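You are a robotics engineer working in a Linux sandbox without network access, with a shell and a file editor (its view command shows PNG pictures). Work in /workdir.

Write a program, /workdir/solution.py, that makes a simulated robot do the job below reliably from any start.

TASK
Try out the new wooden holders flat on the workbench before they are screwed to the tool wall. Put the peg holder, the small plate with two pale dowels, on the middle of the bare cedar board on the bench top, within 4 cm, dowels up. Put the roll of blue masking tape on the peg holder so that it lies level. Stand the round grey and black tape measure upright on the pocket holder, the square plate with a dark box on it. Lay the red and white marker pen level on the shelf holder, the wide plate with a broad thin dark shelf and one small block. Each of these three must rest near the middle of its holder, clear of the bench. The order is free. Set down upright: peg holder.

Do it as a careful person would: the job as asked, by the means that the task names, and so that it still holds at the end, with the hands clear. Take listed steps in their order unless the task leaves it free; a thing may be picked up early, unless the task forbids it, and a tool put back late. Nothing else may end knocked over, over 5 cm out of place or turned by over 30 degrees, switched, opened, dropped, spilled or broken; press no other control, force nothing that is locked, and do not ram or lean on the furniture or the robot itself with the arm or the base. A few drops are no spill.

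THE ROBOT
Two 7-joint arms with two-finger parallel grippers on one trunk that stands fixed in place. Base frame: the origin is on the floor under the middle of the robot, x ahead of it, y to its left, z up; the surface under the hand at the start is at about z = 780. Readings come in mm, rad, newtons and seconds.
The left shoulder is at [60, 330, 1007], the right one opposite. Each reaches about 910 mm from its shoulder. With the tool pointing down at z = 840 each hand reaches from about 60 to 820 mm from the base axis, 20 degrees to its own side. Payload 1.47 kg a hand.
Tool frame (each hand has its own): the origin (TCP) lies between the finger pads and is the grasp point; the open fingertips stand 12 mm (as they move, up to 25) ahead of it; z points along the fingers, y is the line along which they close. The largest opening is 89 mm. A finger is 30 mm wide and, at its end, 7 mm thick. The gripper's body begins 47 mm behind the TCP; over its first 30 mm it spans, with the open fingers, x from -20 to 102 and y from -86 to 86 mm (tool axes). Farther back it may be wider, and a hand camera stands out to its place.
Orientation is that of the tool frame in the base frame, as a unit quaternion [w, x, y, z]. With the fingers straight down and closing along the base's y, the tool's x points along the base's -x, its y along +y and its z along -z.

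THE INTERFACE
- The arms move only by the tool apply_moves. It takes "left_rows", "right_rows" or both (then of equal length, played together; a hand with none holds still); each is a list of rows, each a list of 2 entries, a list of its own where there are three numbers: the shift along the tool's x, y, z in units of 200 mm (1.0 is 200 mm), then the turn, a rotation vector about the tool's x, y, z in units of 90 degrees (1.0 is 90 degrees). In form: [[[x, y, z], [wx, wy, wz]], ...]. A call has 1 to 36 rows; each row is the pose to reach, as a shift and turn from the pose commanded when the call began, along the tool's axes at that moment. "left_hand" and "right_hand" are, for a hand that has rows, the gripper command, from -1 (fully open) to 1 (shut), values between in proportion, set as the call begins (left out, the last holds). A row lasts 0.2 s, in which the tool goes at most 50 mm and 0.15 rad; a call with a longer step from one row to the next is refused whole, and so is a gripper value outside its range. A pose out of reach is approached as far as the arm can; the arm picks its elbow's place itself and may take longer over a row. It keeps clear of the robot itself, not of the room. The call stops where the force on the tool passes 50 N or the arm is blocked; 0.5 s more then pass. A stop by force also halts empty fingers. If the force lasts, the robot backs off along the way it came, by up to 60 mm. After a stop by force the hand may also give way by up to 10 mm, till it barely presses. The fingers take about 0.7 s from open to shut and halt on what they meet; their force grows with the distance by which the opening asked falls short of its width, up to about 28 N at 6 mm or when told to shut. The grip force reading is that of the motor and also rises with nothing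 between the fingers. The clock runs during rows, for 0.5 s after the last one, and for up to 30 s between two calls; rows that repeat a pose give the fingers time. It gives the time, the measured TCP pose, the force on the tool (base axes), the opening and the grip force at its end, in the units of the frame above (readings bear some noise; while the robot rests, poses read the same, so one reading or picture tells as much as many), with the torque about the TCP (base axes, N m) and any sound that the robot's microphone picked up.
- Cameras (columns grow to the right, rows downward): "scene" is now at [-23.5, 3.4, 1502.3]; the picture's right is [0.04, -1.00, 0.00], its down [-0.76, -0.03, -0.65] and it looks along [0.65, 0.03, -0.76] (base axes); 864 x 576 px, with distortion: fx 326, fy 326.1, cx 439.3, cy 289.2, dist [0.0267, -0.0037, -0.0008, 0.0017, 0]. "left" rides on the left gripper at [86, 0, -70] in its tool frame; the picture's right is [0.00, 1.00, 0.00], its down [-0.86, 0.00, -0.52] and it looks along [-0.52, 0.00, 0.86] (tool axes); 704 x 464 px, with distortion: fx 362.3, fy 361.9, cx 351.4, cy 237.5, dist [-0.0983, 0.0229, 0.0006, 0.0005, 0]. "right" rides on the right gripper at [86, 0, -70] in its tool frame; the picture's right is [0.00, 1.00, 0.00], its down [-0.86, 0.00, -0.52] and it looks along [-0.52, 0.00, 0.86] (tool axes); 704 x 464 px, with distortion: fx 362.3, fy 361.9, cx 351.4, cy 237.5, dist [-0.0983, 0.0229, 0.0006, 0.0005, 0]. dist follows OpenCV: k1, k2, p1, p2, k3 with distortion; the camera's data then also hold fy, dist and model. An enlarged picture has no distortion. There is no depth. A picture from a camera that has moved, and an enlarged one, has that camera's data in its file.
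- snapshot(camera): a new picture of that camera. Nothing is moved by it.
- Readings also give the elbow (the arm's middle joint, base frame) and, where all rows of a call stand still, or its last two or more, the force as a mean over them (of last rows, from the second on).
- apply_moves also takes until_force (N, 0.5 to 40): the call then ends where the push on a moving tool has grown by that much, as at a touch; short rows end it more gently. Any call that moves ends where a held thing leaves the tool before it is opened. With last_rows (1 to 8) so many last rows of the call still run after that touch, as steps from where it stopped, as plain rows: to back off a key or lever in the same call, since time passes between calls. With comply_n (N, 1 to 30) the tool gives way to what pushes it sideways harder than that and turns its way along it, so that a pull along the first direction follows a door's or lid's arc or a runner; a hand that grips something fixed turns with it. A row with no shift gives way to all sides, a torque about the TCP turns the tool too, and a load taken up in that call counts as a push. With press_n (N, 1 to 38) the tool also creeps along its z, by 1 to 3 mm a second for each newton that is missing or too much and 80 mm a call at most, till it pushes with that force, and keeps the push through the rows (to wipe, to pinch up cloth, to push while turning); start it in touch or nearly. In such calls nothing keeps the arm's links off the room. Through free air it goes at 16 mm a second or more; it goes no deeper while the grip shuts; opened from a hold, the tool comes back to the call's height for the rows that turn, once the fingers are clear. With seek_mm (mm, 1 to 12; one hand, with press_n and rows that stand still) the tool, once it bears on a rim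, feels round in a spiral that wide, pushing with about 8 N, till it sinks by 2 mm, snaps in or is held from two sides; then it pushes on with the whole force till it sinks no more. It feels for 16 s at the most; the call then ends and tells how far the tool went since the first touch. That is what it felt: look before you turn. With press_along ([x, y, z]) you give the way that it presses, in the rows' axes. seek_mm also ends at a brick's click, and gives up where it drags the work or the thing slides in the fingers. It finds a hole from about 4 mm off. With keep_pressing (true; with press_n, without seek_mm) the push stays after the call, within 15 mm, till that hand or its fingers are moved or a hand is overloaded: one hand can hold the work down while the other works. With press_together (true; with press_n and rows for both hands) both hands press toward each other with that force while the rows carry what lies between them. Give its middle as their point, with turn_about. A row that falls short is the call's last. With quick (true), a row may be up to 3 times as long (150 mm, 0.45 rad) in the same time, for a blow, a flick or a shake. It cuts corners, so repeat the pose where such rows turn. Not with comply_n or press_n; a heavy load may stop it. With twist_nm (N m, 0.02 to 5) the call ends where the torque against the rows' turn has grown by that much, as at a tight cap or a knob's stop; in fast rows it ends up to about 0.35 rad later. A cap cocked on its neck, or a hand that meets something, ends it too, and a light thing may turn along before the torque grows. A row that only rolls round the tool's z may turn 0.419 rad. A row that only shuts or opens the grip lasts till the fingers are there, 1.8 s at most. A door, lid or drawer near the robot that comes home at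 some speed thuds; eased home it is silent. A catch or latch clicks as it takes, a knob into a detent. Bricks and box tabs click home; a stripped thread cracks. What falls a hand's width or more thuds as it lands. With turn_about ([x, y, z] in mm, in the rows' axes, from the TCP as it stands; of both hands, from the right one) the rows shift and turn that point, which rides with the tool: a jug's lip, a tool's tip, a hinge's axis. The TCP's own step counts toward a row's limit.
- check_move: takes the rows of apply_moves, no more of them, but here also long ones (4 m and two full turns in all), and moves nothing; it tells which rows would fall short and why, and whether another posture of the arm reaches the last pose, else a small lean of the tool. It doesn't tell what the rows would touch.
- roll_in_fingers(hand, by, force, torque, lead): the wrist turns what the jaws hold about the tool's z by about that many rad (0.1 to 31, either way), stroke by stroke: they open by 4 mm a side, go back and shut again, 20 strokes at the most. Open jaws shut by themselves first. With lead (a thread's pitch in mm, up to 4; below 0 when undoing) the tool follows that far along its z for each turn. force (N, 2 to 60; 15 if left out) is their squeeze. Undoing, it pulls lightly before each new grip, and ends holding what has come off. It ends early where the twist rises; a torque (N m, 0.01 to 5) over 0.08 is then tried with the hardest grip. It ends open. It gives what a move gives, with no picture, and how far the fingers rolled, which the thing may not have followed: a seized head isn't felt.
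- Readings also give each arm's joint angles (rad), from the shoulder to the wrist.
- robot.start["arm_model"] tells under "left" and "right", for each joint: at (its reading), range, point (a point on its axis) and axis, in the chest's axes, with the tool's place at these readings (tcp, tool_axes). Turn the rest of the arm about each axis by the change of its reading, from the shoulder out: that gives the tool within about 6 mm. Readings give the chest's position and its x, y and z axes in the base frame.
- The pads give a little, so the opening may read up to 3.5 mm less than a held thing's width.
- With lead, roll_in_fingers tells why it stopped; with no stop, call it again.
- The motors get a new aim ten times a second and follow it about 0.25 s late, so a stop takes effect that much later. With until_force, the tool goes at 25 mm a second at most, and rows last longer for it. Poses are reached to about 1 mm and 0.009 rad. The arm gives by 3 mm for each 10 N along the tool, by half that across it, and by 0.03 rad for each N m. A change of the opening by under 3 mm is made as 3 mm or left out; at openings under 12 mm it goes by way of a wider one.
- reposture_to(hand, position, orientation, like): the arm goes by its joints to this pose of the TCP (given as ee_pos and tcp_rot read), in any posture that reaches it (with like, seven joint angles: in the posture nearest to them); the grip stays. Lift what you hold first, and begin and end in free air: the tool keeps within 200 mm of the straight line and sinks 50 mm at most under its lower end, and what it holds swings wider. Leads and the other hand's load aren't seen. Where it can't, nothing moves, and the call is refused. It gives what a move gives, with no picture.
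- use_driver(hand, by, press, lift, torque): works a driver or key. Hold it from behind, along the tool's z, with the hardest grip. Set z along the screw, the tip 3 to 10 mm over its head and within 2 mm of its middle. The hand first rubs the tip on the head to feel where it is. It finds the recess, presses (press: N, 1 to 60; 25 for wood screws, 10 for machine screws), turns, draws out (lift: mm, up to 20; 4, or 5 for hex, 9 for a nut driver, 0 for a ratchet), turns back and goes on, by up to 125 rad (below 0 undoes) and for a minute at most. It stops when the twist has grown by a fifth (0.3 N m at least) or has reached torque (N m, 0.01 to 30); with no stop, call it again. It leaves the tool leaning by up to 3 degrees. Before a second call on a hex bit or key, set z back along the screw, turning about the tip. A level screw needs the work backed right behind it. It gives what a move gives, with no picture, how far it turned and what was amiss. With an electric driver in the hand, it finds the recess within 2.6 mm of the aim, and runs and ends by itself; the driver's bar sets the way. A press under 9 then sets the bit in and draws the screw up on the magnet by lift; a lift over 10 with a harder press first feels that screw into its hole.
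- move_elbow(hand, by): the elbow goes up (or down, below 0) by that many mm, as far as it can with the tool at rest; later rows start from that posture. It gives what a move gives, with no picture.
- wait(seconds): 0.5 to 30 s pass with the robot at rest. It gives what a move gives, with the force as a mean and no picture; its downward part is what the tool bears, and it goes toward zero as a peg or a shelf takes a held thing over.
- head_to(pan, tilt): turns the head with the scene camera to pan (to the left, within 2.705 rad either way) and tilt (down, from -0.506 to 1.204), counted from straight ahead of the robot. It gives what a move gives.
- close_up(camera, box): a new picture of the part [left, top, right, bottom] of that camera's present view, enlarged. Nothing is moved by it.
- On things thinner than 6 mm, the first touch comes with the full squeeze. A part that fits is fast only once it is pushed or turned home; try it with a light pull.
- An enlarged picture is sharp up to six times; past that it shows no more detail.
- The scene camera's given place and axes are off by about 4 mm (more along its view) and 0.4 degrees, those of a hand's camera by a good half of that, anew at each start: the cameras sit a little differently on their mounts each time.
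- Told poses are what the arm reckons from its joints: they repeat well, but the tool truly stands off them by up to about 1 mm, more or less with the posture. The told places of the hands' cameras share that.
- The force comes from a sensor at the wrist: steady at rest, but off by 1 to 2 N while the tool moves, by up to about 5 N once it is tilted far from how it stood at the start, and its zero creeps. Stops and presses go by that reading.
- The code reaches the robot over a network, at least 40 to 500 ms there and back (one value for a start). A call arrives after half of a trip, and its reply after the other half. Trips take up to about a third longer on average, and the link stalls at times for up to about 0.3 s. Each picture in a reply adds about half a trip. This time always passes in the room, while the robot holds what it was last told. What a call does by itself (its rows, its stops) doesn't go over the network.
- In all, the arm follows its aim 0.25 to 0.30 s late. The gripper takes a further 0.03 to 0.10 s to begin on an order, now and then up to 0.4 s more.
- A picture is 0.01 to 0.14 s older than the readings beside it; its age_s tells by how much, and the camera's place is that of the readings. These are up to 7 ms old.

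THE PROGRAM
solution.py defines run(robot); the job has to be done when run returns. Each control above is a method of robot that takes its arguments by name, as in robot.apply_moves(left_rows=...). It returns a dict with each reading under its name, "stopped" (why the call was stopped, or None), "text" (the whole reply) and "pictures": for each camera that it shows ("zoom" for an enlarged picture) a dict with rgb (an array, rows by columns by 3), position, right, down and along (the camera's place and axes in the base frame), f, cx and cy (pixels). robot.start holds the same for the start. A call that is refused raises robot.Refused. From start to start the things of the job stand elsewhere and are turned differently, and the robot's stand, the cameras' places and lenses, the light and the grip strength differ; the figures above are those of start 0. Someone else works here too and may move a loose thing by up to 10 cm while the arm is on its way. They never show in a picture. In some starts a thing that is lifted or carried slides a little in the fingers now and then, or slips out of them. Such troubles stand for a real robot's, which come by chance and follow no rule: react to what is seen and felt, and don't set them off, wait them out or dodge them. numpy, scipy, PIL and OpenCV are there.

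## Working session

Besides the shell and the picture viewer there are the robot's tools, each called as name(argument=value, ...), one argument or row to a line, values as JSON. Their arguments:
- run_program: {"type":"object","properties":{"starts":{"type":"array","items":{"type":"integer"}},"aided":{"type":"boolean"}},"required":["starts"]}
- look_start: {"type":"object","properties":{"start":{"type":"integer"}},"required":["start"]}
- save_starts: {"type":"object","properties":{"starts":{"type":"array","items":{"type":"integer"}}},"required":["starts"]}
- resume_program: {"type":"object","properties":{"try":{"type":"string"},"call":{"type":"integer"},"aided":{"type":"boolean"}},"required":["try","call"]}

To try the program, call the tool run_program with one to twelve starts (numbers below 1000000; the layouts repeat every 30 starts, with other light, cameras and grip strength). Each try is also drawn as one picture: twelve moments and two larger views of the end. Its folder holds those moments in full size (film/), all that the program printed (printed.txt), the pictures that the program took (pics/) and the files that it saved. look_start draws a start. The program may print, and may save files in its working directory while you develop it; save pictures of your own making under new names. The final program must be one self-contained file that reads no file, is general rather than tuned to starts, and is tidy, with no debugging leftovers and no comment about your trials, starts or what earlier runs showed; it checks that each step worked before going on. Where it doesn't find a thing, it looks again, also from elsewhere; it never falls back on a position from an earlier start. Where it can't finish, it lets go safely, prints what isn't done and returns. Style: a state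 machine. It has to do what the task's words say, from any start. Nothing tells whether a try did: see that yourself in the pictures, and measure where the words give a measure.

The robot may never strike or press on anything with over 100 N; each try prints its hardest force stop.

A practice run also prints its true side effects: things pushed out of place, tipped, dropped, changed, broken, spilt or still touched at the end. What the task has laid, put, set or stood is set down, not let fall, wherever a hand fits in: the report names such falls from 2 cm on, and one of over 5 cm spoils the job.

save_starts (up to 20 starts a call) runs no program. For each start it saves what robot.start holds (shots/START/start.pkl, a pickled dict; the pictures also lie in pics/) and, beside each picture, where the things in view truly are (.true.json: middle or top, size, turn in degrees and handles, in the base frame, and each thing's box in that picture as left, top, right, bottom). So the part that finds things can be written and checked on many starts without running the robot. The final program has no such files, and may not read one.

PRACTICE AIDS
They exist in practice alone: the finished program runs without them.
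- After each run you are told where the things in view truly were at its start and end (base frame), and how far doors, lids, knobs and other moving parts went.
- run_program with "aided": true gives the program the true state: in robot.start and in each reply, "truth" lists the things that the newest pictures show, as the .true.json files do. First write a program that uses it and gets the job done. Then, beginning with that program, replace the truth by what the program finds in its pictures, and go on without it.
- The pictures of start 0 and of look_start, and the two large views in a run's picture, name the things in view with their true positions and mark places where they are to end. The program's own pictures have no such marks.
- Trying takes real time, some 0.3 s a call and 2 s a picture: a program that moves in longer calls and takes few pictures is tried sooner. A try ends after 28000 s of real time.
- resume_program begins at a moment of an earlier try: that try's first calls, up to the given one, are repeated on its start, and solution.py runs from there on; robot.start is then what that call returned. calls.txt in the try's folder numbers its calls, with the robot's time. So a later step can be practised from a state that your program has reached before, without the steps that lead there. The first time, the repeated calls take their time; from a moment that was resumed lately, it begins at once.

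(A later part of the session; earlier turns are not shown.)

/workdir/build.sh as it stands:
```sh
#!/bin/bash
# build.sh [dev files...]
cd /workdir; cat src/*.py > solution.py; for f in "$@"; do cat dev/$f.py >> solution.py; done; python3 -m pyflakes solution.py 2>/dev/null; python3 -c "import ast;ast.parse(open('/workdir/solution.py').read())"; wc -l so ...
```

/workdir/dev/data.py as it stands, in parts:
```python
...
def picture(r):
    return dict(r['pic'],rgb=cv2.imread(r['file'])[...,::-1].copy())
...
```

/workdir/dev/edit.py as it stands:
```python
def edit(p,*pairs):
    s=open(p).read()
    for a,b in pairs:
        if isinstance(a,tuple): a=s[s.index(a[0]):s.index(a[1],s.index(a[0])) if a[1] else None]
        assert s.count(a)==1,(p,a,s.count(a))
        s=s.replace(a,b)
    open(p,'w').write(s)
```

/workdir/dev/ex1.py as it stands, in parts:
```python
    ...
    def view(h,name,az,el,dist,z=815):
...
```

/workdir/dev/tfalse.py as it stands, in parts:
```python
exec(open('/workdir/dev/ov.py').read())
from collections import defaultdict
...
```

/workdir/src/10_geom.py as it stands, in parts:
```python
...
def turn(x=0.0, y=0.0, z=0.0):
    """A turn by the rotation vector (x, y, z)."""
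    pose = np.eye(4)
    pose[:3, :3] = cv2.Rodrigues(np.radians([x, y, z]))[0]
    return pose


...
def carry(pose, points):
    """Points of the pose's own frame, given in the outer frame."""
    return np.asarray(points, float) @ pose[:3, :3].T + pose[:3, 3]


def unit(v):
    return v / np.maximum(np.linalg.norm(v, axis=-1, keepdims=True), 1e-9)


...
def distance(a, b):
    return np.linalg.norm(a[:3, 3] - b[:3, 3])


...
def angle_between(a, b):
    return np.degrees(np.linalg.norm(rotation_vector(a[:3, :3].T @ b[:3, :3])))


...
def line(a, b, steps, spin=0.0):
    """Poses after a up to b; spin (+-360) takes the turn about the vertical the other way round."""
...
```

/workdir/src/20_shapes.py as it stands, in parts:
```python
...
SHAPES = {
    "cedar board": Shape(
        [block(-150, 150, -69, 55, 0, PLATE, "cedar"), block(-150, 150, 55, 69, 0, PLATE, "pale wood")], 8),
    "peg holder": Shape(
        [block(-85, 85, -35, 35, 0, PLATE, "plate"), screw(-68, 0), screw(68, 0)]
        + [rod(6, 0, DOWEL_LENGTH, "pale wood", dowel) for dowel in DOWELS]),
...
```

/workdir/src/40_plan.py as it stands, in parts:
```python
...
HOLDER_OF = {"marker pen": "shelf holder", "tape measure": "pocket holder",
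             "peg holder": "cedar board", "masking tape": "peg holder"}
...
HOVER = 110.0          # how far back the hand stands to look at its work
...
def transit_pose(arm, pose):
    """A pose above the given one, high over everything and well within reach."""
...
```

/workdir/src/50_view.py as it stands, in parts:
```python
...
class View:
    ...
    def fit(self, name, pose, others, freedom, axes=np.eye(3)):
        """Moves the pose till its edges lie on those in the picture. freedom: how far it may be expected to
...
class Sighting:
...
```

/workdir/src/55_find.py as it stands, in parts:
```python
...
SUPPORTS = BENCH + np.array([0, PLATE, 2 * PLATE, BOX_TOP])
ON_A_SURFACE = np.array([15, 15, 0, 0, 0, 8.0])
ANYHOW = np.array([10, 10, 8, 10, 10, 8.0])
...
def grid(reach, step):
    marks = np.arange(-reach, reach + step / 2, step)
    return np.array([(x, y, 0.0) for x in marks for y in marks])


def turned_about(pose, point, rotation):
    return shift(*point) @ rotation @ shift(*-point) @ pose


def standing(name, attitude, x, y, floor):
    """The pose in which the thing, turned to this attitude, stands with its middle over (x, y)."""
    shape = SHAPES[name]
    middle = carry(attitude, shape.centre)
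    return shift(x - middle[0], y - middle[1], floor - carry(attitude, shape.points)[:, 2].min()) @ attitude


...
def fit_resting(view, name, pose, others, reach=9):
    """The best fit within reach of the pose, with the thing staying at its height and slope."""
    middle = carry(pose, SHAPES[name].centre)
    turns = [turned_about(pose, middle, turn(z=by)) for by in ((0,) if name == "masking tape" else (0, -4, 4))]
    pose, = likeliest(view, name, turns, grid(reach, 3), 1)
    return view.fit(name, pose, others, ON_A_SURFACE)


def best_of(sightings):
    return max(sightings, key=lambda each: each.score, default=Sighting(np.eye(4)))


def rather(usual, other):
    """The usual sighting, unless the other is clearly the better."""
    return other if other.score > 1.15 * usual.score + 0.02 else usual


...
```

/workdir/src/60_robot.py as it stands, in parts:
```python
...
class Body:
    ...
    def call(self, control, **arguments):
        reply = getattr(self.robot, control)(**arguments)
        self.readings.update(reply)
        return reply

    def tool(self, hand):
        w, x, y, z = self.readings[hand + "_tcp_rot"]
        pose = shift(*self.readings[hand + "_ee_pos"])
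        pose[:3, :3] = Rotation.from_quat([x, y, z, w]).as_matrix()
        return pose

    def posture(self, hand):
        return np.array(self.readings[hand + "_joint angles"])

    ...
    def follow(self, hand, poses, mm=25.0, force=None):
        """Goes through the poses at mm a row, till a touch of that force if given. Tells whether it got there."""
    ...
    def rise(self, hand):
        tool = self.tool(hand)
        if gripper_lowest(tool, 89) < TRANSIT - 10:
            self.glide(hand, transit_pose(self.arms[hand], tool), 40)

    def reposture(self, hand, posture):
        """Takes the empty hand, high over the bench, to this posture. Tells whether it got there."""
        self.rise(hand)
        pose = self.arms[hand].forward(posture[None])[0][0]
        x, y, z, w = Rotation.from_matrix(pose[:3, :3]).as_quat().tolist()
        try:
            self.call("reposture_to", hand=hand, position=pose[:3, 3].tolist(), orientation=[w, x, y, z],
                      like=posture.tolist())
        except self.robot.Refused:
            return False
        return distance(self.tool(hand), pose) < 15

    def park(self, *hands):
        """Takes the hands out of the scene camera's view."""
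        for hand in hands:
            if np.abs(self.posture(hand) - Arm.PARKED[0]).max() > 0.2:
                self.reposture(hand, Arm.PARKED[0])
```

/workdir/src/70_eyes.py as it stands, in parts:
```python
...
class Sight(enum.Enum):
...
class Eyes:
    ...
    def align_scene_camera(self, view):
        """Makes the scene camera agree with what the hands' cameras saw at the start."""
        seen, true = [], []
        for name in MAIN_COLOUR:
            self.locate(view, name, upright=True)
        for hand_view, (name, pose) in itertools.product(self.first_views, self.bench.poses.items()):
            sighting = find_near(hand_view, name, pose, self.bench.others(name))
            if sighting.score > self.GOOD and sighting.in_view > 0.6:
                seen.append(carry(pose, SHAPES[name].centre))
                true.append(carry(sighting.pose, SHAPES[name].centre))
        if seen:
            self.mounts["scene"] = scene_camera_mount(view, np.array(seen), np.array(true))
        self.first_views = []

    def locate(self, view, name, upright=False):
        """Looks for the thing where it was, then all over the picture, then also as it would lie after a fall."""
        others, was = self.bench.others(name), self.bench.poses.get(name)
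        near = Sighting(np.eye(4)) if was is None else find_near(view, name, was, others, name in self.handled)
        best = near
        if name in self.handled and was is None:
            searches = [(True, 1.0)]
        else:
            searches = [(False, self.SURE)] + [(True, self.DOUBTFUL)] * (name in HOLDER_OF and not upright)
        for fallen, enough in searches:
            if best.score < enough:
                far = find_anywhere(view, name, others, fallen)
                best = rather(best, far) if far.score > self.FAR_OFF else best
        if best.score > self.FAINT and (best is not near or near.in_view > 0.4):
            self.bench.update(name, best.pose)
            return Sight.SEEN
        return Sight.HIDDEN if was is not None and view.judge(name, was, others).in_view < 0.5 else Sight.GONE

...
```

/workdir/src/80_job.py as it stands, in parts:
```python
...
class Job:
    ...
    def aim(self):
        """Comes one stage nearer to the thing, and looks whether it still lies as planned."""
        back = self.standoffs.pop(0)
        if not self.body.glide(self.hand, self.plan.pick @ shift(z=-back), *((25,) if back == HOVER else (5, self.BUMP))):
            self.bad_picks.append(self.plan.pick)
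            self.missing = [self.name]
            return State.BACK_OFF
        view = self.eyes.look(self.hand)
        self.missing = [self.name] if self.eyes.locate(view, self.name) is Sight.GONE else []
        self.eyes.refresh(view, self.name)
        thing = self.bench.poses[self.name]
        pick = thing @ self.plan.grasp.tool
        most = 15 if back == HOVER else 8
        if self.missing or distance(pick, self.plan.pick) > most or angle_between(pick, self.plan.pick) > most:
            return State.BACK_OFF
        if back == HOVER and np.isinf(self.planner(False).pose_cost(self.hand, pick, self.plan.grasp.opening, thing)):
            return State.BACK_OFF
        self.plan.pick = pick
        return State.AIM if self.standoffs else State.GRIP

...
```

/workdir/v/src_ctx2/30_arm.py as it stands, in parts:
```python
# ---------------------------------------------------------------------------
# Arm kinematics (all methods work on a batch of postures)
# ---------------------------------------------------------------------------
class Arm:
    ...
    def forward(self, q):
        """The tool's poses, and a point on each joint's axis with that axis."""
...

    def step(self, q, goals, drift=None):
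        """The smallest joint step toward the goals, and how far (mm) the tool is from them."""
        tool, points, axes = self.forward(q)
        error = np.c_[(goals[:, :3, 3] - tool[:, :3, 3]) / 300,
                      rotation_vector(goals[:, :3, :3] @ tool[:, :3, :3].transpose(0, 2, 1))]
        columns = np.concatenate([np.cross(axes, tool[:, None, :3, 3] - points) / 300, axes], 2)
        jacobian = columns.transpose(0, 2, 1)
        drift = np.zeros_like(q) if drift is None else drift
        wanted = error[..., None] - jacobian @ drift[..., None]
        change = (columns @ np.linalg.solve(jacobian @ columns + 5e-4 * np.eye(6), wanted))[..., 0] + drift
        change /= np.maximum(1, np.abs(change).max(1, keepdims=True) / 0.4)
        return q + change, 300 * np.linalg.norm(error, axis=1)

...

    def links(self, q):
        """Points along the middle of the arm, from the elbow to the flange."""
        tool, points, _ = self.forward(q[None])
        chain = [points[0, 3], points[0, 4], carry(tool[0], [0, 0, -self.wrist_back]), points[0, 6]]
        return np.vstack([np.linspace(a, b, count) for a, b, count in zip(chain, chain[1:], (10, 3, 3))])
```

```bash
cd /workdir && cat dev/trace.py dev/edit.py; grep -v "SEEN near" runs/008_start13/log.txt | cut -c1-170 | grep -v "AIM -> AIM"
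```

```text
# ---- dev only
import time as _time, traceback as _tb, pickle as _pickle
np.set_printoptions(precision=1,suppress=True,linewidth=200)
_logf=open('log.txt','w')
def log(*a): print(*a,file=_logf,flush=True)
_SYM={'cedar board':180,'tape measure':180,'masking tape':1}
def _truth_poses(things):
    P={}
    for t in things:
        n={'cedar offcut':'cedar board'}.get(t['name'],t['name'])
        if n in SHAPES: P[n]=t
    return P
class Spy:
    def __init__(s,robot):
        s._r=robot; s.start=robot.start; s.Refused=robot.Refused; s.n=0; s.truth=_truth_poses(robot.start.get('truth',[])); s.log=[('start','',{},s.strip(robot.start))]; s.hook=None
    def strip(s,rep):
        d={k:v for k,v in rep.items() if k!='pictures'}
        d['pictures']={c:{k:v for k,v in p.items() if k!='rgb'} for c,p in rep.get('pictures',{}).items()}
        return d
    def __getattr__(s,name):
        def f(**a):
            try: rep=getattr(s._r,name)(**a)
            except s.Refused as e:
                log('   REFUSED',name,e); raise
            s.n+=1; s.log.append((name,'',a,s.strip(rep))); s.truth.update(_truth_poses(rep.get('truth',[])))
            if rep.get('stopped'): log('     [%d] stopped:'%s.n,rep['stopped'][:110])
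            for l in rep['text'].split('\n'):
                if not any(l.startswith(k) for k in('clock','left_','right_','chest','head pan','taken','left joints allow','right joints allow')) and 'times; it has' not in l and l!=rep.get('stopped'): log('     [%d] text:'%s.n,l[:160])
            return rep
        return f
_spy=None; _job=None
def _err(n,pose):
    t=_spy.truth.get(n)
    if not t: return ''
    d=carry(pose,SHAPES[n].centre)-t['centre']
    return 'err %s tilt %.0f/%d'%(d.round(0),slope(pose),t['tilt'])+(' ERRBIG' if np.linalg.norm(d)>9 else '')
_locate=Eyes.locate; _near=find_near; _any=find_anywhere; _inh=find_in_hand; _notes=[]; _depth=[0]
def find_near(*a,**k):
    g=_near(*a,**k)
    if not _depth[0]: _notes.append('near %.2f v%.2f'%(g.score,g.in_view))
    return g
def find_anywhere(view,name,others,fallen=False):
    _depth[0]+=1; g=_any(view,name,others,fallen); _depth[0]-=1; _notes.append('%s %.2f'%('fallen' if fallen else 'far',g.score)); return g
def find_in_hand(view,name,tool,held):
    g=_inh(view,name,tool,held); log('     [%d] held %.2f change %s %.0fdeg'%(_spy.n,g.score,(g.pose-tool@held)[:3,3],angle_between(g.pose,tool@held)),_err(name,g.pose)); return g
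def _loc(self,view,name,*a,**k):
    del _notes[:]; was=self.bench.poses.get(name); r=_locate(self,view,name,*a,**k); now=self.bench.poses.get(name)
    mv=distance(was,now) if was is not None else -1
    log('     [%d] %s %s %s moved %.0f'%(_spy.n,name,r.name,' '.join(_notes),mv),now[:3,3].round() if now is not None else '',_err(name,now) if now is not None else ''); return r
Eyes.locate=_loc
def _wrap(state):
    f=getattr(Job,state.value)
    def g(self):
        t=_time.process_time(); r=f(self); p=self.plan
        extra=''
        if state is State.CHOOSE and r is State.APPROACH: extra='%s %s cost %.1f lean %.0f skew %.0f %s'%(self.name,p.hand,p.cost,180-slope(p.pick),p.grasp.skew,'FETCH' if self.spots else '')
        elif p is not None and state not in(State.SURVEY,State.CHOOSE): extra='tcp %s gap %.1f place %s'%(self.tool[:3,3].round(),self.body.gap(self.hand),p.place[:3,3].round())
        log('[%d] t=%.0f cpu %.1f %s -> %s %s'%(_spy.n,self.body.readings['clock'],_time.process_time()-t,state.name,r.name,extra)); return r
    setattr(Job,state.value,g)
def run(robot):
    global _spy,_job
    for s in State:
        if s.value: _wrap(s)
    _spy=Spy(robot)
    try:
        _job=Job(_spy); _job.run()
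        for n in HOLDER_OF: log('FINAL',n,_job.bench.on_holder(n)[:3,3],_job.bench.seated(n),'tries',_job.tries[n])
    except Exception: log(_tb.format_exc()); raise
    finally: _pickle.dump(_spy.log,open('log.pkl','wb'))
def edit(p,*pairs):
    s=open(p).read()
    for a,b in pairs:
        if isinstance(a,tuple): a=s[s.index(a[0]):s.index(a[1],s.index(a[0])) if a[1] else None]
        assert s.count(a)==1,(p,a,s.count(a))
        s=s.replace(a,b)
    open(p,'w').write(s)
     [4] cedar board SEEN far 0.75 moved -1 [643. -31. 780.] err [ 3. -6.  0.] tilt 0/0
     [4] pocket holder SEEN far 0.58 moved -1 [ 463. -292.  780.] err [ 4. -5. -0.] tilt 0/0
     [4] shelf holder SEEN far 0.65 moved -1 [530. 377. 780.] err [ 4. -7. -0.] tilt 0/0
     [4] peg holder SEEN far 0.72 moved -1 [444. 167. 780.] err [ 4. -5.  0.] tilt 0/0
     [4] masking tape SEEN far 0.84 moved -1 [426.  15. 792.] err [ 4. -5.  0.] tilt 0/0
     [4] tape measure SEEN far 0.66 moved -1 [ 469. -151.  813.] err [ 4. -4.  1.] tilt 0/1
     [4] marker pen SEEN far 0.63 moved -1 [827. -78. 789.] err [ 5. -7. -0.] tilt 0/0
[4] t=9 cpu 19.3 SURVEY -> CHOOSE 
[4] t=9 cpu 5.6 CHOOSE -> APPROACH marker pen right cost 3.6 lean 30 skew 0 FETCH
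[6] t=38 cpu 0.0 APPROACH -> AIM tcp [ 775. -101.  983.] gap 34.0 place [612. 225. 809.]
[12] t=47 cpu 0.2 AIM -> GRIP tcp [820. -71. 810.] gap 34.0 place [612. 225. 809.]
[14] t=51 cpu 0.0 GRIP -> CARRY tcp [820. -71. 854.] gap 16.7 place [612. 225. 809.]
     [15] held 0.55 change [-1.8  2.1 -2.5] 1deg err [-2.  0. -2.] tilt 0/2
[16] t=55 cpu 0.3 CARRY -> CARRY tcp [614. 222. 872.] gap 16.7 place [614. 223. 812.]
     [17] held 0.51 change [-0.3 -0.1  0.1] 0deg err [-2.  0. -2.] tilt 0/1
[18] t=57 cpu 0.3 CARRY -> LOWER tcp [615. 223. 870.] gap 16.7 place [614. 223. 812.]
     [20] held 0.53 change [0.3 0.2 0.3] 0deg err [-2.  0. -2.] tilt 0/1
[20] t=59 cpu 0.2 LOWER -> TOUCH_DOWN tcp [614. 223. 830.] gap 16.7 place [614. 223. 811.]
     [21] stopped: stopped in row 21 (right hand): the force on the tool changed by as much as was asked; the commanded pose now 
     [22] held 0.54 change [ 0.  -0.2 -0.3] 0deg err [-2. -0. -2.] tilt 1/2
[22] t=65 cpu 0.3 TOUCH_DOWN -> RELEASE tcp [614. 223. 810.] gap 16.7 place [614. 223. 811.]
[26] t=71 cpu 0.4 RELEASE -> SURVEY tcp [567. 195. 905.] gap 26.9 place [614. 223. 811.]
   REFUSED reposture_to it found no way there; nothing moved
     [28] pocket holder GONE near 0.10 v1.00 far 0.15 moved 0 [ 460. -286.  780.] err [ 1.  1. -0.] tilt 0/0
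[28] t=72 cpu 4.8 SURVEY -> LOOK_AGAIN 
[30] t=82 cpu 0.3 LOOK_AGAIN -> CHOOSE tcp [ 400. -360. 1080.] gap 26.9 place [614. 223. 811.]
[30] t=82 cpu 0.9 CHOOSE -> APPROACH marker pen left cost 3.8 lean 8 skew 0 
[33] t=94 cpu 0.0 APPROACH -> AIM tcp [642. 265. 980.] gap 34.3 place [498. 460. 824.]
[39] t=104 cpu 0.4 AIM -> GRIP tcp [668. 253. 808.] gap 34.3 place [498. 460. 824.]
[41] t=108 cpu 0.0 GRIP -> CARRY tcp [668. 253. 866.] gap 16.7 place [498. 460. 824.]
     [42] held 0.53 change [-0.5 -0.3  0. ] 0deg err [ 0. -1. -0.] tilt 0/0
[43] t=113 cpu 0.4 CARRY -> CARRY tcp [498. 462. 938.] gap 16.7 place [498. 460. 824.]
     [44] held 0.43 change [ 0.9 -0.3 -0.5] 0deg err [ 2.  0. -1.] tilt 0/1
[45] t=114 cpu 0.4 CARRY -> LOWER tcp [497. 462. 939.] gap 16.7 place [497. 463. 825.]
     [47] held 0.34 change [ 0.5 -0.2  1.3] 1deg err [2. 0. 1.] tilt 1/0
[47] t=119 cpu 0.9 LOWER -> TOUCH_DOWN tcp [497. 463. 842.] gap 16.7 place [497. 463. 823.]
     [48] stopped: stopped in row 19 (left hand): the force on the tool changed by as much as was asked; the commanded pose now l
     [49] held 0.27 change [ 0.1 -0.1  0.9] 1deg err [ 2. -0.  2.] tilt 2/1
[49] t=125 cpu 0.2 TOUCH_DOWN -> RELEASE tcp [497. 463. 824.] gap 16.7 place [497. 463. 823.]
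[53] t=130 cpu 0.7 RELEASE -> SURVEY tcp [492. 478. 933.] gap 26.9 place [497. 463. 823.]
     [56] marker pen HIDDEN near 0.52 v0.32 far 0.18 moved 0 [519. 403. 805.] err [ 2. -2. -0.] tilt 0/0
[56] t=134 cpu 1.1 SURVEY -> CHOOSE 
[56] t=134 cpu 0.4 CHOOSE -> APPROACH tape measure right cost 0.4 lean 0 skew 0 
[58] t=142 cpu 0.0 APPROACH -> AIM tcp [ 466. -146.  978.] gap 63.6 place [ 446. -286.  897.]
[64] t=151 cpu 0.9 AIM -> GRIP tcp [ 466. -145.  822.] gap 63.6 place [ 446. -286.  897.]
[66] t=156 cpu 0.0 GRIP -> CARRY tcp [ 466. -145.  929.] gap 32.0 place [ 446. -286.  897.]
     [67] held 0.55 change [-0.5 -0.1  5.8] 0deg err [2. 2. 7.] tilt 0/1
     [68] stopped: stopped in row 3 (right hand): the held thing left the tool; the commanded pose is now the measured one
     [68] text: heard: thud
[68] t=158 cpu 0.3 CARRY -> LOST tcp [ 458. -209.  936.] gap 0.0 place [ 447. -285.  892.]
[68] t=158 cpu 0.0 LOST -> SURVEY tcp [ 458. -209.  936.] gap 0.0 place [ 447. -285.  892.]
     [71] tape measure SEEN fallen 0.64 moved -1 [ 468. -160.  813.] err [ 1. -0.  1.] tilt 0/1
     [71] marker pen HIDDEN near 0.53 v0.32 far 0.14 moved 0 [519. 403. 805.] err [ 2. -2. -0.] tilt 0/0
[71] t=162 cpu 20.8 SURVEY -> CHOOSE 
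[71] t=162 cpu 0.4 CHOOSE -> APPROACH tape measure right cost 0.3 lean 0 skew 0 
[73] t=190 cpu 0.0 APPROACH -> AIM tcp [ 468. -160.  979.] gap 63.9 place [ 446. -286.  897.]
[79] t=199 cpu 0.4 AIM -> BACK_OFF tcp [ 468. -158.  821.] gap 63.9 place [ 446. -286.  897.]
[80] t=202 cpu 0.0 BACK_OFF -> CHOOSE tcp [ 468. -158.  932.] gap 63.9 place [ 446. -286.  897.]
[80] t=202 cpu 0.4 CHOOSE -> APPROACH tape measure right cost 0.5 lean 9 skew 0 
[83] t=206 cpu 0.0 APPROACH -> AIM tcp [ 478. -140.  982.] gap 63.9 place [ 446. -286.  897.]
[89] t=216 cpu 0.4 AIM -> BACK_OFF tcp [ 468. -155.  820.] gap 63.9 place [ 446. -286.  897.]
[90] t=220 cpu 0.0 BACK_OFF -> CHOOSE tcp [ 470. -148.  930.] gap 63.9 place [ 446. -286.  897.]
[90] t=220 cpu 0.4 CHOOSE -> APPROACH tape measure right cost 0.5 lean 10 skew 0 
[93] t=224 cpu 0.0 APPROACH -> AIM tcp [ 479. -139.  982.] gap 63.9 place [ 447. -283.  897.]
[99] t=233 cpu 0.4 AIM -> GRIP tcp [ 468. -155.  820.] gap 63.9 place [ 447. -283.  897.]
[101] t=238 cpu 0.0 GRIP -> CARRY tcp [ 468. -155.  934.] gap 32.0 place [ 447. -283.  897.]
     [102] held 0.57 change [-0.6 -1.1  2.6] 1deg err [2. 3. 2.] tilt 3/1
[103] t=241 cpu 0.4 CARRY -> CARRY tcp [ 447. -282.  939.] gap 32.0 place [ 447. -282.  895.]
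     [104] held 0.53 change [-0.  -0.3  0.4] 0deg err [1. 3. 2.] tilt 1/3
[105] t=242 cpu 0.4 CARRY -> LOWER tcp [ 446. -282.  940.] gap 32.0 place [ 446. -282.  894.]
     [107] held 0.53 change [ 0.  -0.1 -2.2] 0deg err [0. 3. 4.] tilt 1/3
[107] t=244 cpu 0.3 LOWER -> TOUCH_DOWN tcp [ 446. -283.  913.] gap 32.0 place [ 446. -282.  897.]
     [108] stopped: stopped in row 13 (right hand): the force on the tool changed by as much as was asked; the commanded pose now 
     [109] held 0.54 change [-0.3  0.3 -3.3] 3deg err [1. 4. 0.] tilt 3/3
[109] t=248 cpu 0.2 TOUCH_DOWN -> RELEASE tcp [ 446. -282.  902.] gap 32.0 place [ 446. -282.  897.]
[113] t=253 cpu 0.4 RELEASE -> SURVEY tcp [ 445. -279. 1012.] gap 43.5 place [ 446. -282.  897.]
     [115] marker pen HIDDEN near 0.52 v0.34 far 0.10 moved 0 [519. 403. 805.] err [ 2. -2. -0.] tilt 0/0
[115] t=257 cpu 2.9 SURVEY -> CHOOSE 
[115] t=257 cpu 0.7 CHOOSE -> APPROACH peg holder right cost 0.8 lean 0 skew 0 
[117] t=266 cpu 0.0 APPROACH -> AIM tcp [418. 145. 978.] gap 35.7 place [650. -58. 873.]
[123] t=275 cpu 0.3 AIM -> GRIP tcp [418. 144. 858.] gap 35.7 place [650. -58. 873.]
[125] t=279 cpu 0.0 GRIP -> CARRY tcp [418. 144. 927.] gap 11.9 place [650. -58. 873.]
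     [126] held 0.66 change [-1.4 -0.5 -0.1] 1deg err [ 0. -2.  0.] tilt 1/0
[127] t=283 cpu 0.4 CARRY -> CARRY tcp [648. -56. 917.] gap 11.9 place [647. -57. 873.]
     [128] held 0.56 change [1.  0.7 1. ] 0deg err [ 2. -0.  1.] tilt 0/1
[129] t=286 cpu 1.4 CARRY -> LOWER tcp [648. -58. 918.] gap 11.9 place [648. -59. 872.]
     [131] held 0.59 change [-0.5  0.8 -1.1] 0deg err [2. 0. 1.] tilt 0/1
[131] t=287 cpu 1.5 LOWER -> TOUCH_DOWN tcp [648. -59. 891.] gap 11.9 place [649. -59. 874.]
     [132] stopped: stopped in row 17 (right hand): the force on the tool changed by as much as was asked; the commanded pose now 
     [133] held 0.55 change [-0.3 -0.4  0.3] 0deg err [2. 0. 1.] tilt 1/0
[133] t=293 cpu 0.3 TOUCH_DOWN -> RELEASE tcp [648. -59. 874.] gap 11.9 place [649. -59. 874.]
[137] t=298 cpu 0.4 RELEASE -> SURVEY tcp [647. -60. 984.] gap 21.1 place [649. -59. 874.]
     [139] marker pen HIDDEN near 0.53 v0.32 far 0.14 moved 0 [519. 403. 805.] err [ 2. -2. -0.] tilt 0/0
[139] t=303 cpu 1.4 SURVEY -> CHOOSE 
[139] t=303 cpu 0.8 CHOOSE -> APPROACH masking tape left cost 1.8 lean 18 skew 0 
[141] t=309 cpu 0.0 APPROACH -> AIM tcp [361.  32. 982.] gap 39.4 place [597.   0. 846.]
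[147] t=318 cpu 0.3 AIM -> GRIP tcp [379.   6. 814.] gap 39.4 place [597.   0. 846.]
[149] t=322 cpu 0.0 GRIP -> CARRY tcp [378.   6. 896.] gap 20.7 place [597.   0. 846.]
     [150] held 0.84 change [-1.1  2.4 -0.8] 1deg err [ 1.  1. -2.] tilt 1/0
[151] t=325 cpu 0.3 CARRY -> CARRY tcp [599.  -2. 970.] gap 20.7 place [599.  -2. 847.]
     [152] held 0.86 change [-0.6 -0.  -0.4] 1deg err [ 2.  2. -1.] tilt 0/1
[153] t=327 cpu 0.5 CARRY -> LOWER tcp [599.  -1. 968.] gap 20.7 place [599.  -1. 848.]
     [155] held 0.85 change [ 0.4 -0.5  0.8] 0deg err [ 1.  2. -1.] tilt 0/1
[155] t=332 cpu 1.9 LOWER -> TOUCH_DOWN tcp [599.  -1. 866.] gap 20.7 place [599.  -1. 847.]
     [157] stopped: stopped in row 8 (left hand): the force on the tool changed by as much as was asked; the commanded pose now li
     [158] held 0.71 change [0.1 0.3 0.2] 0deg err [ 1.  2. -1.] tilt 0/0
[158] t=339 cpu 0.3 TOUCH_DOWN -> RELEASE tcp [599. -11. 846.] gap 20.7 place [599. -11. 847.]
[162] t=344 cpu 0.4 RELEASE -> SURVEY tcp [583.  20. 951.] gap 27.2 place [599. -11. 847.]
     [165] marker pen HIDDEN near 0.53 v0.32 far 0.14 moved 0 [519. 403. 805.] err [ 2. -2. -0.] tilt 0/0
[165] t=348 cpu 7.6 SURVEY -> CHOOSE 
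[165] t=348 cpu 0.0 CHOOSE -> FINISH 
[165] t=348 cpu 0.0 FINISH -> DONE tcp [ 254.  511. 1098.] gap 27.2 place [599. -11. 847.]
FINAL marker pen [21.7  1.1 25. ] True tries 2
FINAL tape measure [ -0.2 -13.3 109.5] True tries 4
FINAL peg holder [-0.1  0.5 16. ] True tries 1
FINAL masking tape [-32.2  -0.1  28.3] True tries 1
```

```bash
cd /workdir && grep -n -E "^\s*\[(2[5-9]|30|7[1-9]|8[0-9]|9[0-9])\]|REFUSED" runs/008_start13/log.txt | grep -E "tape measure|->|REFUSED|stopped" | cut -c1-200; sed -n 24,34p runs/008_start13/calls.txt | cut -c1-260; ls runs/008_start13 runs/008_start13/pics | head -80
```

```text
35:[26] t=71 cpu 0.4 RELEASE -> SURVEY tcp [567. 195. 905.] gap 26.9 place [614. 223. 811.]
36:   REFUSED reposture_to it found no way there; nothing moved
42:     [28] tape measure SEEN near 0.66 v1.00 moved 0 [ 466. -147.  813.] err [1. 0. 1.] tilt 0/1
44:[28] t=72 cpu 4.8 SURVEY -> LOOK_AGAIN 
46:[30] t=82 cpu 0.3 LOOK_AGAIN -> CHOOSE tcp [ 400. -360. 1080.] gap 26.9 place [614. 223. 811.]
47:[30] t=82 cpu 0.9 CHOOSE -> APPROACH marker pen left cost 3.8 lean 8 skew 0 
95:     [71] tape measure SEEN fallen 0.64 moved -1 [ 468. -160.  813.] err [ 1. -0.  1.] tilt 0/1
97:[71] t=162 cpu 20.8 SURVEY -> CHOOSE 
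98:[71] t=162 cpu 0.4 CHOOSE -> APPROACH tape measure right cost 0.3 lean 0 skew 0 
99:[73] t=190 cpu 0.0 APPROACH -> AIM tcp [ 468. -160.  979.] gap 63.9 place [ 446. -286.  897.]
100:     [75] tape measure SEEN near 0.63 v1.00 moved 2 [ 468. -158.  813.] err [1. 2. 1.] tilt 0/1
101:[75] t=191 cpu 0.4 AIM -> AIM tcp [ 468. -160.  931.] gap 63.9 place [ 446. -286.  897.]
102:     [77] tape measure SEEN near 0.49 v1.00 far 0.54 moved 1 [ 468. -158.  813.] err [1. 2. 1.] tilt 0/1
103:[77] t=195 cpu 1.2 AIM -> AIM tcp [ 468. -157.  862.] gap 63.9 place [ 446. -286.  897.]
104:     [79] tape measure SEEN near 0.59 v0.71 moved 7 [ 472. -157.  819.] err [5. 3. 6.] tilt 9/1
105:[79] t=199 cpu 0.4 AIM -> BACK_OFF tcp [ 468. -158.  821.] gap 63.9 place [ 446. -286.  897.]
106:[80] t=202 cpu 0.0 BACK_OFF -> CHOOSE tcp [ 468. -158.  932.] gap 63.9 place [ 446. -286.  897.]
107:[80] t=202 cpu 0.4 CHOOSE -> APPROACH tape measure right cost 0.5 lean 9 skew 0 
108:[83] t=206 cpu 0.0 APPROACH -> AIM tcp [ 478. -140.  982.] gap 63.9 place [ 446. -286.  897.]
109:     [85] tape measure SEEN near 0.62 v1.00 moved 7 [ 469. -157.  812.] err [ 2.  3. -1.] tilt 4/1
110:[85] t=208 cpu 0.4 AIM -> AIM tcp [ 478. -140.  935.] gap 63.9 place [ 446. -286.  897.]
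111:     [87] tape measure SEEN near 0.53 v1.00 far 0.53 moved 2 [ 468. -156.  812.] err [ 1.  4. -1.] tilt 4/1
112:[87] t=212 cpu 1.2 AIM -> AIM tcp [ 470. -154.  860.] gap 63.9 place [ 446. -286.  897.]
113:     [89] tape measure SEEN near 0.59 v0.67 moved 8 [ 472. -158.  819.] err [5. 2. 6.] tilt 10/1
114:[89] t=216 cpu 0.4 AIM -> BACK_OFF tcp [ 468. -155.  820.] gap 63.9 place [ 446. -286.  897.]
115:[90] t=220 cpu 0.0 BACK_OFF -> CHOOSE tcp [ 470. -148.  930.] gap 63.9 place [ 446. -286.  897.]
116:[90] t=220 cpu 0.4 CHOOSE -> APPROACH tape measure right cost 0.5 lean 10 skew 0 
117:[93] t=224 cpu 0.0 APPROACH -> AIM tcp [ 479. -139.  982.] gap 63.9 place [ 447. -283.  897.]
118:     [95] tape measure SEEN near 0.64 v1.00 moved 8 [ 469. -158.  813.] err [ 2.  2. -0.] tilt 4/1
119:[95] t=225 cpu 0.4 AIM -> AIM tcp [ 478. -140.  936.] gap 63.9 place [ 447. -283.  897.]
120:     [97] tape measure SEEN near 0.53 v1.00 far 0.54 moved 2 [ 468. -156.  813.] err [ 1.  4. -0.] tilt 4/1
121:[97] t=229 cpu 1.1 AIM -> AIM tcp [ 470. -155.  860.] gap 63.9 place [ 447. -283.  897.]
122:     [99] tape measure SEEN near 0.58 v0.71 moved 7 [ 472. -157.  818.] err [5. 3. 5.] tilt 7/1
123:[99] t=233 cpu 0.4 AIM -> GRIP tcp [ 468. -155.  820.] gap 63.9 place [ 447. -283.  897.]
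24 68.5 s apply_moves
25 70.6 s apply_moves
26 70.8 s snapshot
27 72.5 s apply_moves
28 72.9 s close_up
29 82.5 s reposture_to
30 82.7 s snapshot
31 88.3 s reposture_to
32 92.2 s reposture_to
33 94.0 s apply_moves
34 96.1 s apply_moves
runs/008_start13:
calls.txt
film
film.png
log.pkl
log.txt
pics
printed.txt
solution.py

runs/008_start13/pics:
000_left.json
000_left.png
000_right.json
000_right.png
000_scene.json
000_scene.png
005_zoom.json
005_zoom.png
010_right.json
010_right.png
013_right.json
013_right.png
015_right.json
015_right.png
019_right.json
019_right.png
022_right.json
022_right.png
025_right.json
025_right.png
028_right.json
028_right.png
033_right.json
033_right.png
036_zoom.json
036_zoom.png
039_right.json
039_right.png
046_left.json
046_left.png
049_left.json
049_left.png
051_left.json
051_left.png
055_left.json
055_left.png
058_left.json
058_left.png
062_left.json
062_left.png
064_left.json
064_left.png
069_left.json
069_left.png
073_zoom.json
073_zoom.png
078_right.json
078_right.png
080_right.json
080_right.png
083_right.json
083_right.png
086_right.json
086_right.png
091_zoom.json
091_zoom.png
096_right.json
096_right.png
098_right.json
098_right.png
101_right.json
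101_right.png
107_right.json
107_right.png
110_right.json
110_right.png
112_right.json
112_right.png
119_right.json
```

```bash
cd /workdir && cat > /tmp/e.py <<'EOF'
import sys; sys.path.insert(0,'/workdir/dev')
from edit import edit
edit('src/55_find.py',
(('def find_near(','def find_anywhere'),'''def levelled(name, pose):
    """The pose, laid flat on the nearest support by the smallest turn."""
    shape = SHAPES[name]
    axis = np.abs(pose[2, :3]).argmax()
    up = pose[:3, axis] * np.sign(pose[2, axis])
    attitude = turn(*(unit(np.cross(up, [0, 0, 1])) * np.degrees(np.arccos(min(up[2], 1))))) @ pose
    attitude[:3, 3] = 0
    x, y, _ = carry(pose, shape.centre)
    flat = [standing(name, attitude, x, y, support) for support in SUPPORTS]
    return min(flat, key=lambda each: distance(each, pose))


def find_near(view, name, pose, others, fallen=False):
    """Looks for the thing about where it is thought to be; a fallen thing may also lie aslant."""
    best = rather(view.fit(name, pose, others, ON_A_SURFACE), fit_resting(view, name, pose, others, 21))
    if not fallen:
        return best
    middle = carry(best.pose, SHAPES[name].centre)
    tilts = [turned_about(best.pose, middle, turn(*by)) for by in grid(14, 14)]
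    aslant = best_of(view.fit(name, pose, others, ANYHOW) for pose in tilts)
    if angle_between(aslant.pose, best.pose) > 4:
        best = rather(best, aslant)
    return rather(fit_resting(view, name, levelled(name, best.pose), others), best)


'''))
edit('src/70_eyes.py',
('self.locate(view, name, upright=True)','self.locate(view, name, steady=True)'),
(('    def locate(','        best = near'),'''    def locate(self, view, name, steady=False):
        """Looks for the thing where it was, then all over the picture. Unless it is known to be steady, also as it
        would lie after a fall."""
        others, was = self.bench.others(name), self.bench.poses.get(name)
        shaken = name in self.handled and not steady
        near = Sighting(np.eye(4)) if was is None else find_near(view, name, was, others, shaken)
'''),
('if name in self.handled and was is None:','if shaken and was is None:'),
('(name in HOLDER_OF and not upright)','(name in HOLDER_OF and not steady)'))
edit('src/80_job.py',
('self.eyes.locate(view, self.name) is Sight.GONE else []','self.eyes.locate(view, self.name, back < HOVER) is Sight.GONE else []'))
edit('src/60_robot.py',
(('    def reposture(','    def park('),'''    def reposture(self, hand, posture, splits=2):
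        """Takes the empty hand, high over the bench, to this posture, by halves if need be. Tells whether it did."""
        self.rise(hand)
        arm = self.arms[hand]
        pose = arm.pose(posture)
        x, y, z, w = Rotation.from_matrix(pose[:3, :3]).as_quat().tolist()
        try:
            self.call("reposture_to", hand=hand, position=pose[:3, 3].tolist(), orientation=[w, x, y, z],
                      like=posture.tolist())
        except self.robot.Refused:
            halfway = (self.posture(hand) + posture) / 2
            upward = line(arm.pose(halfway), transit_pose(arm, arm.pose(halfway)), 4)
            halfway = arm.follow(halfway[None], upward[None])[0][0, -1]
            return splits > 0 and all(self.reposture(hand, each, splits - 1) for each in (halfway, posture))
        return distance(self.tool(hand), pose) < 15

'''))
edit('src/30_arm.py',
('    def step(self','''    def pose(self, posture):
        return self.forward(posture[None])[0][0]

    def step(self'''),
('# Arm kinematics (all methods work on a batch of postures)','# Arm kinematics (q is a batch of postures)'),
('''    def links(self, q):''','''    def links(self, posture):'''),('self.forward(q[None])\n        chain','self.forward(posture[None])\n        chain'))
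EOF
python3 /tmp/e.py && ./build.sh trace
```

```text
1741 solution.py
```

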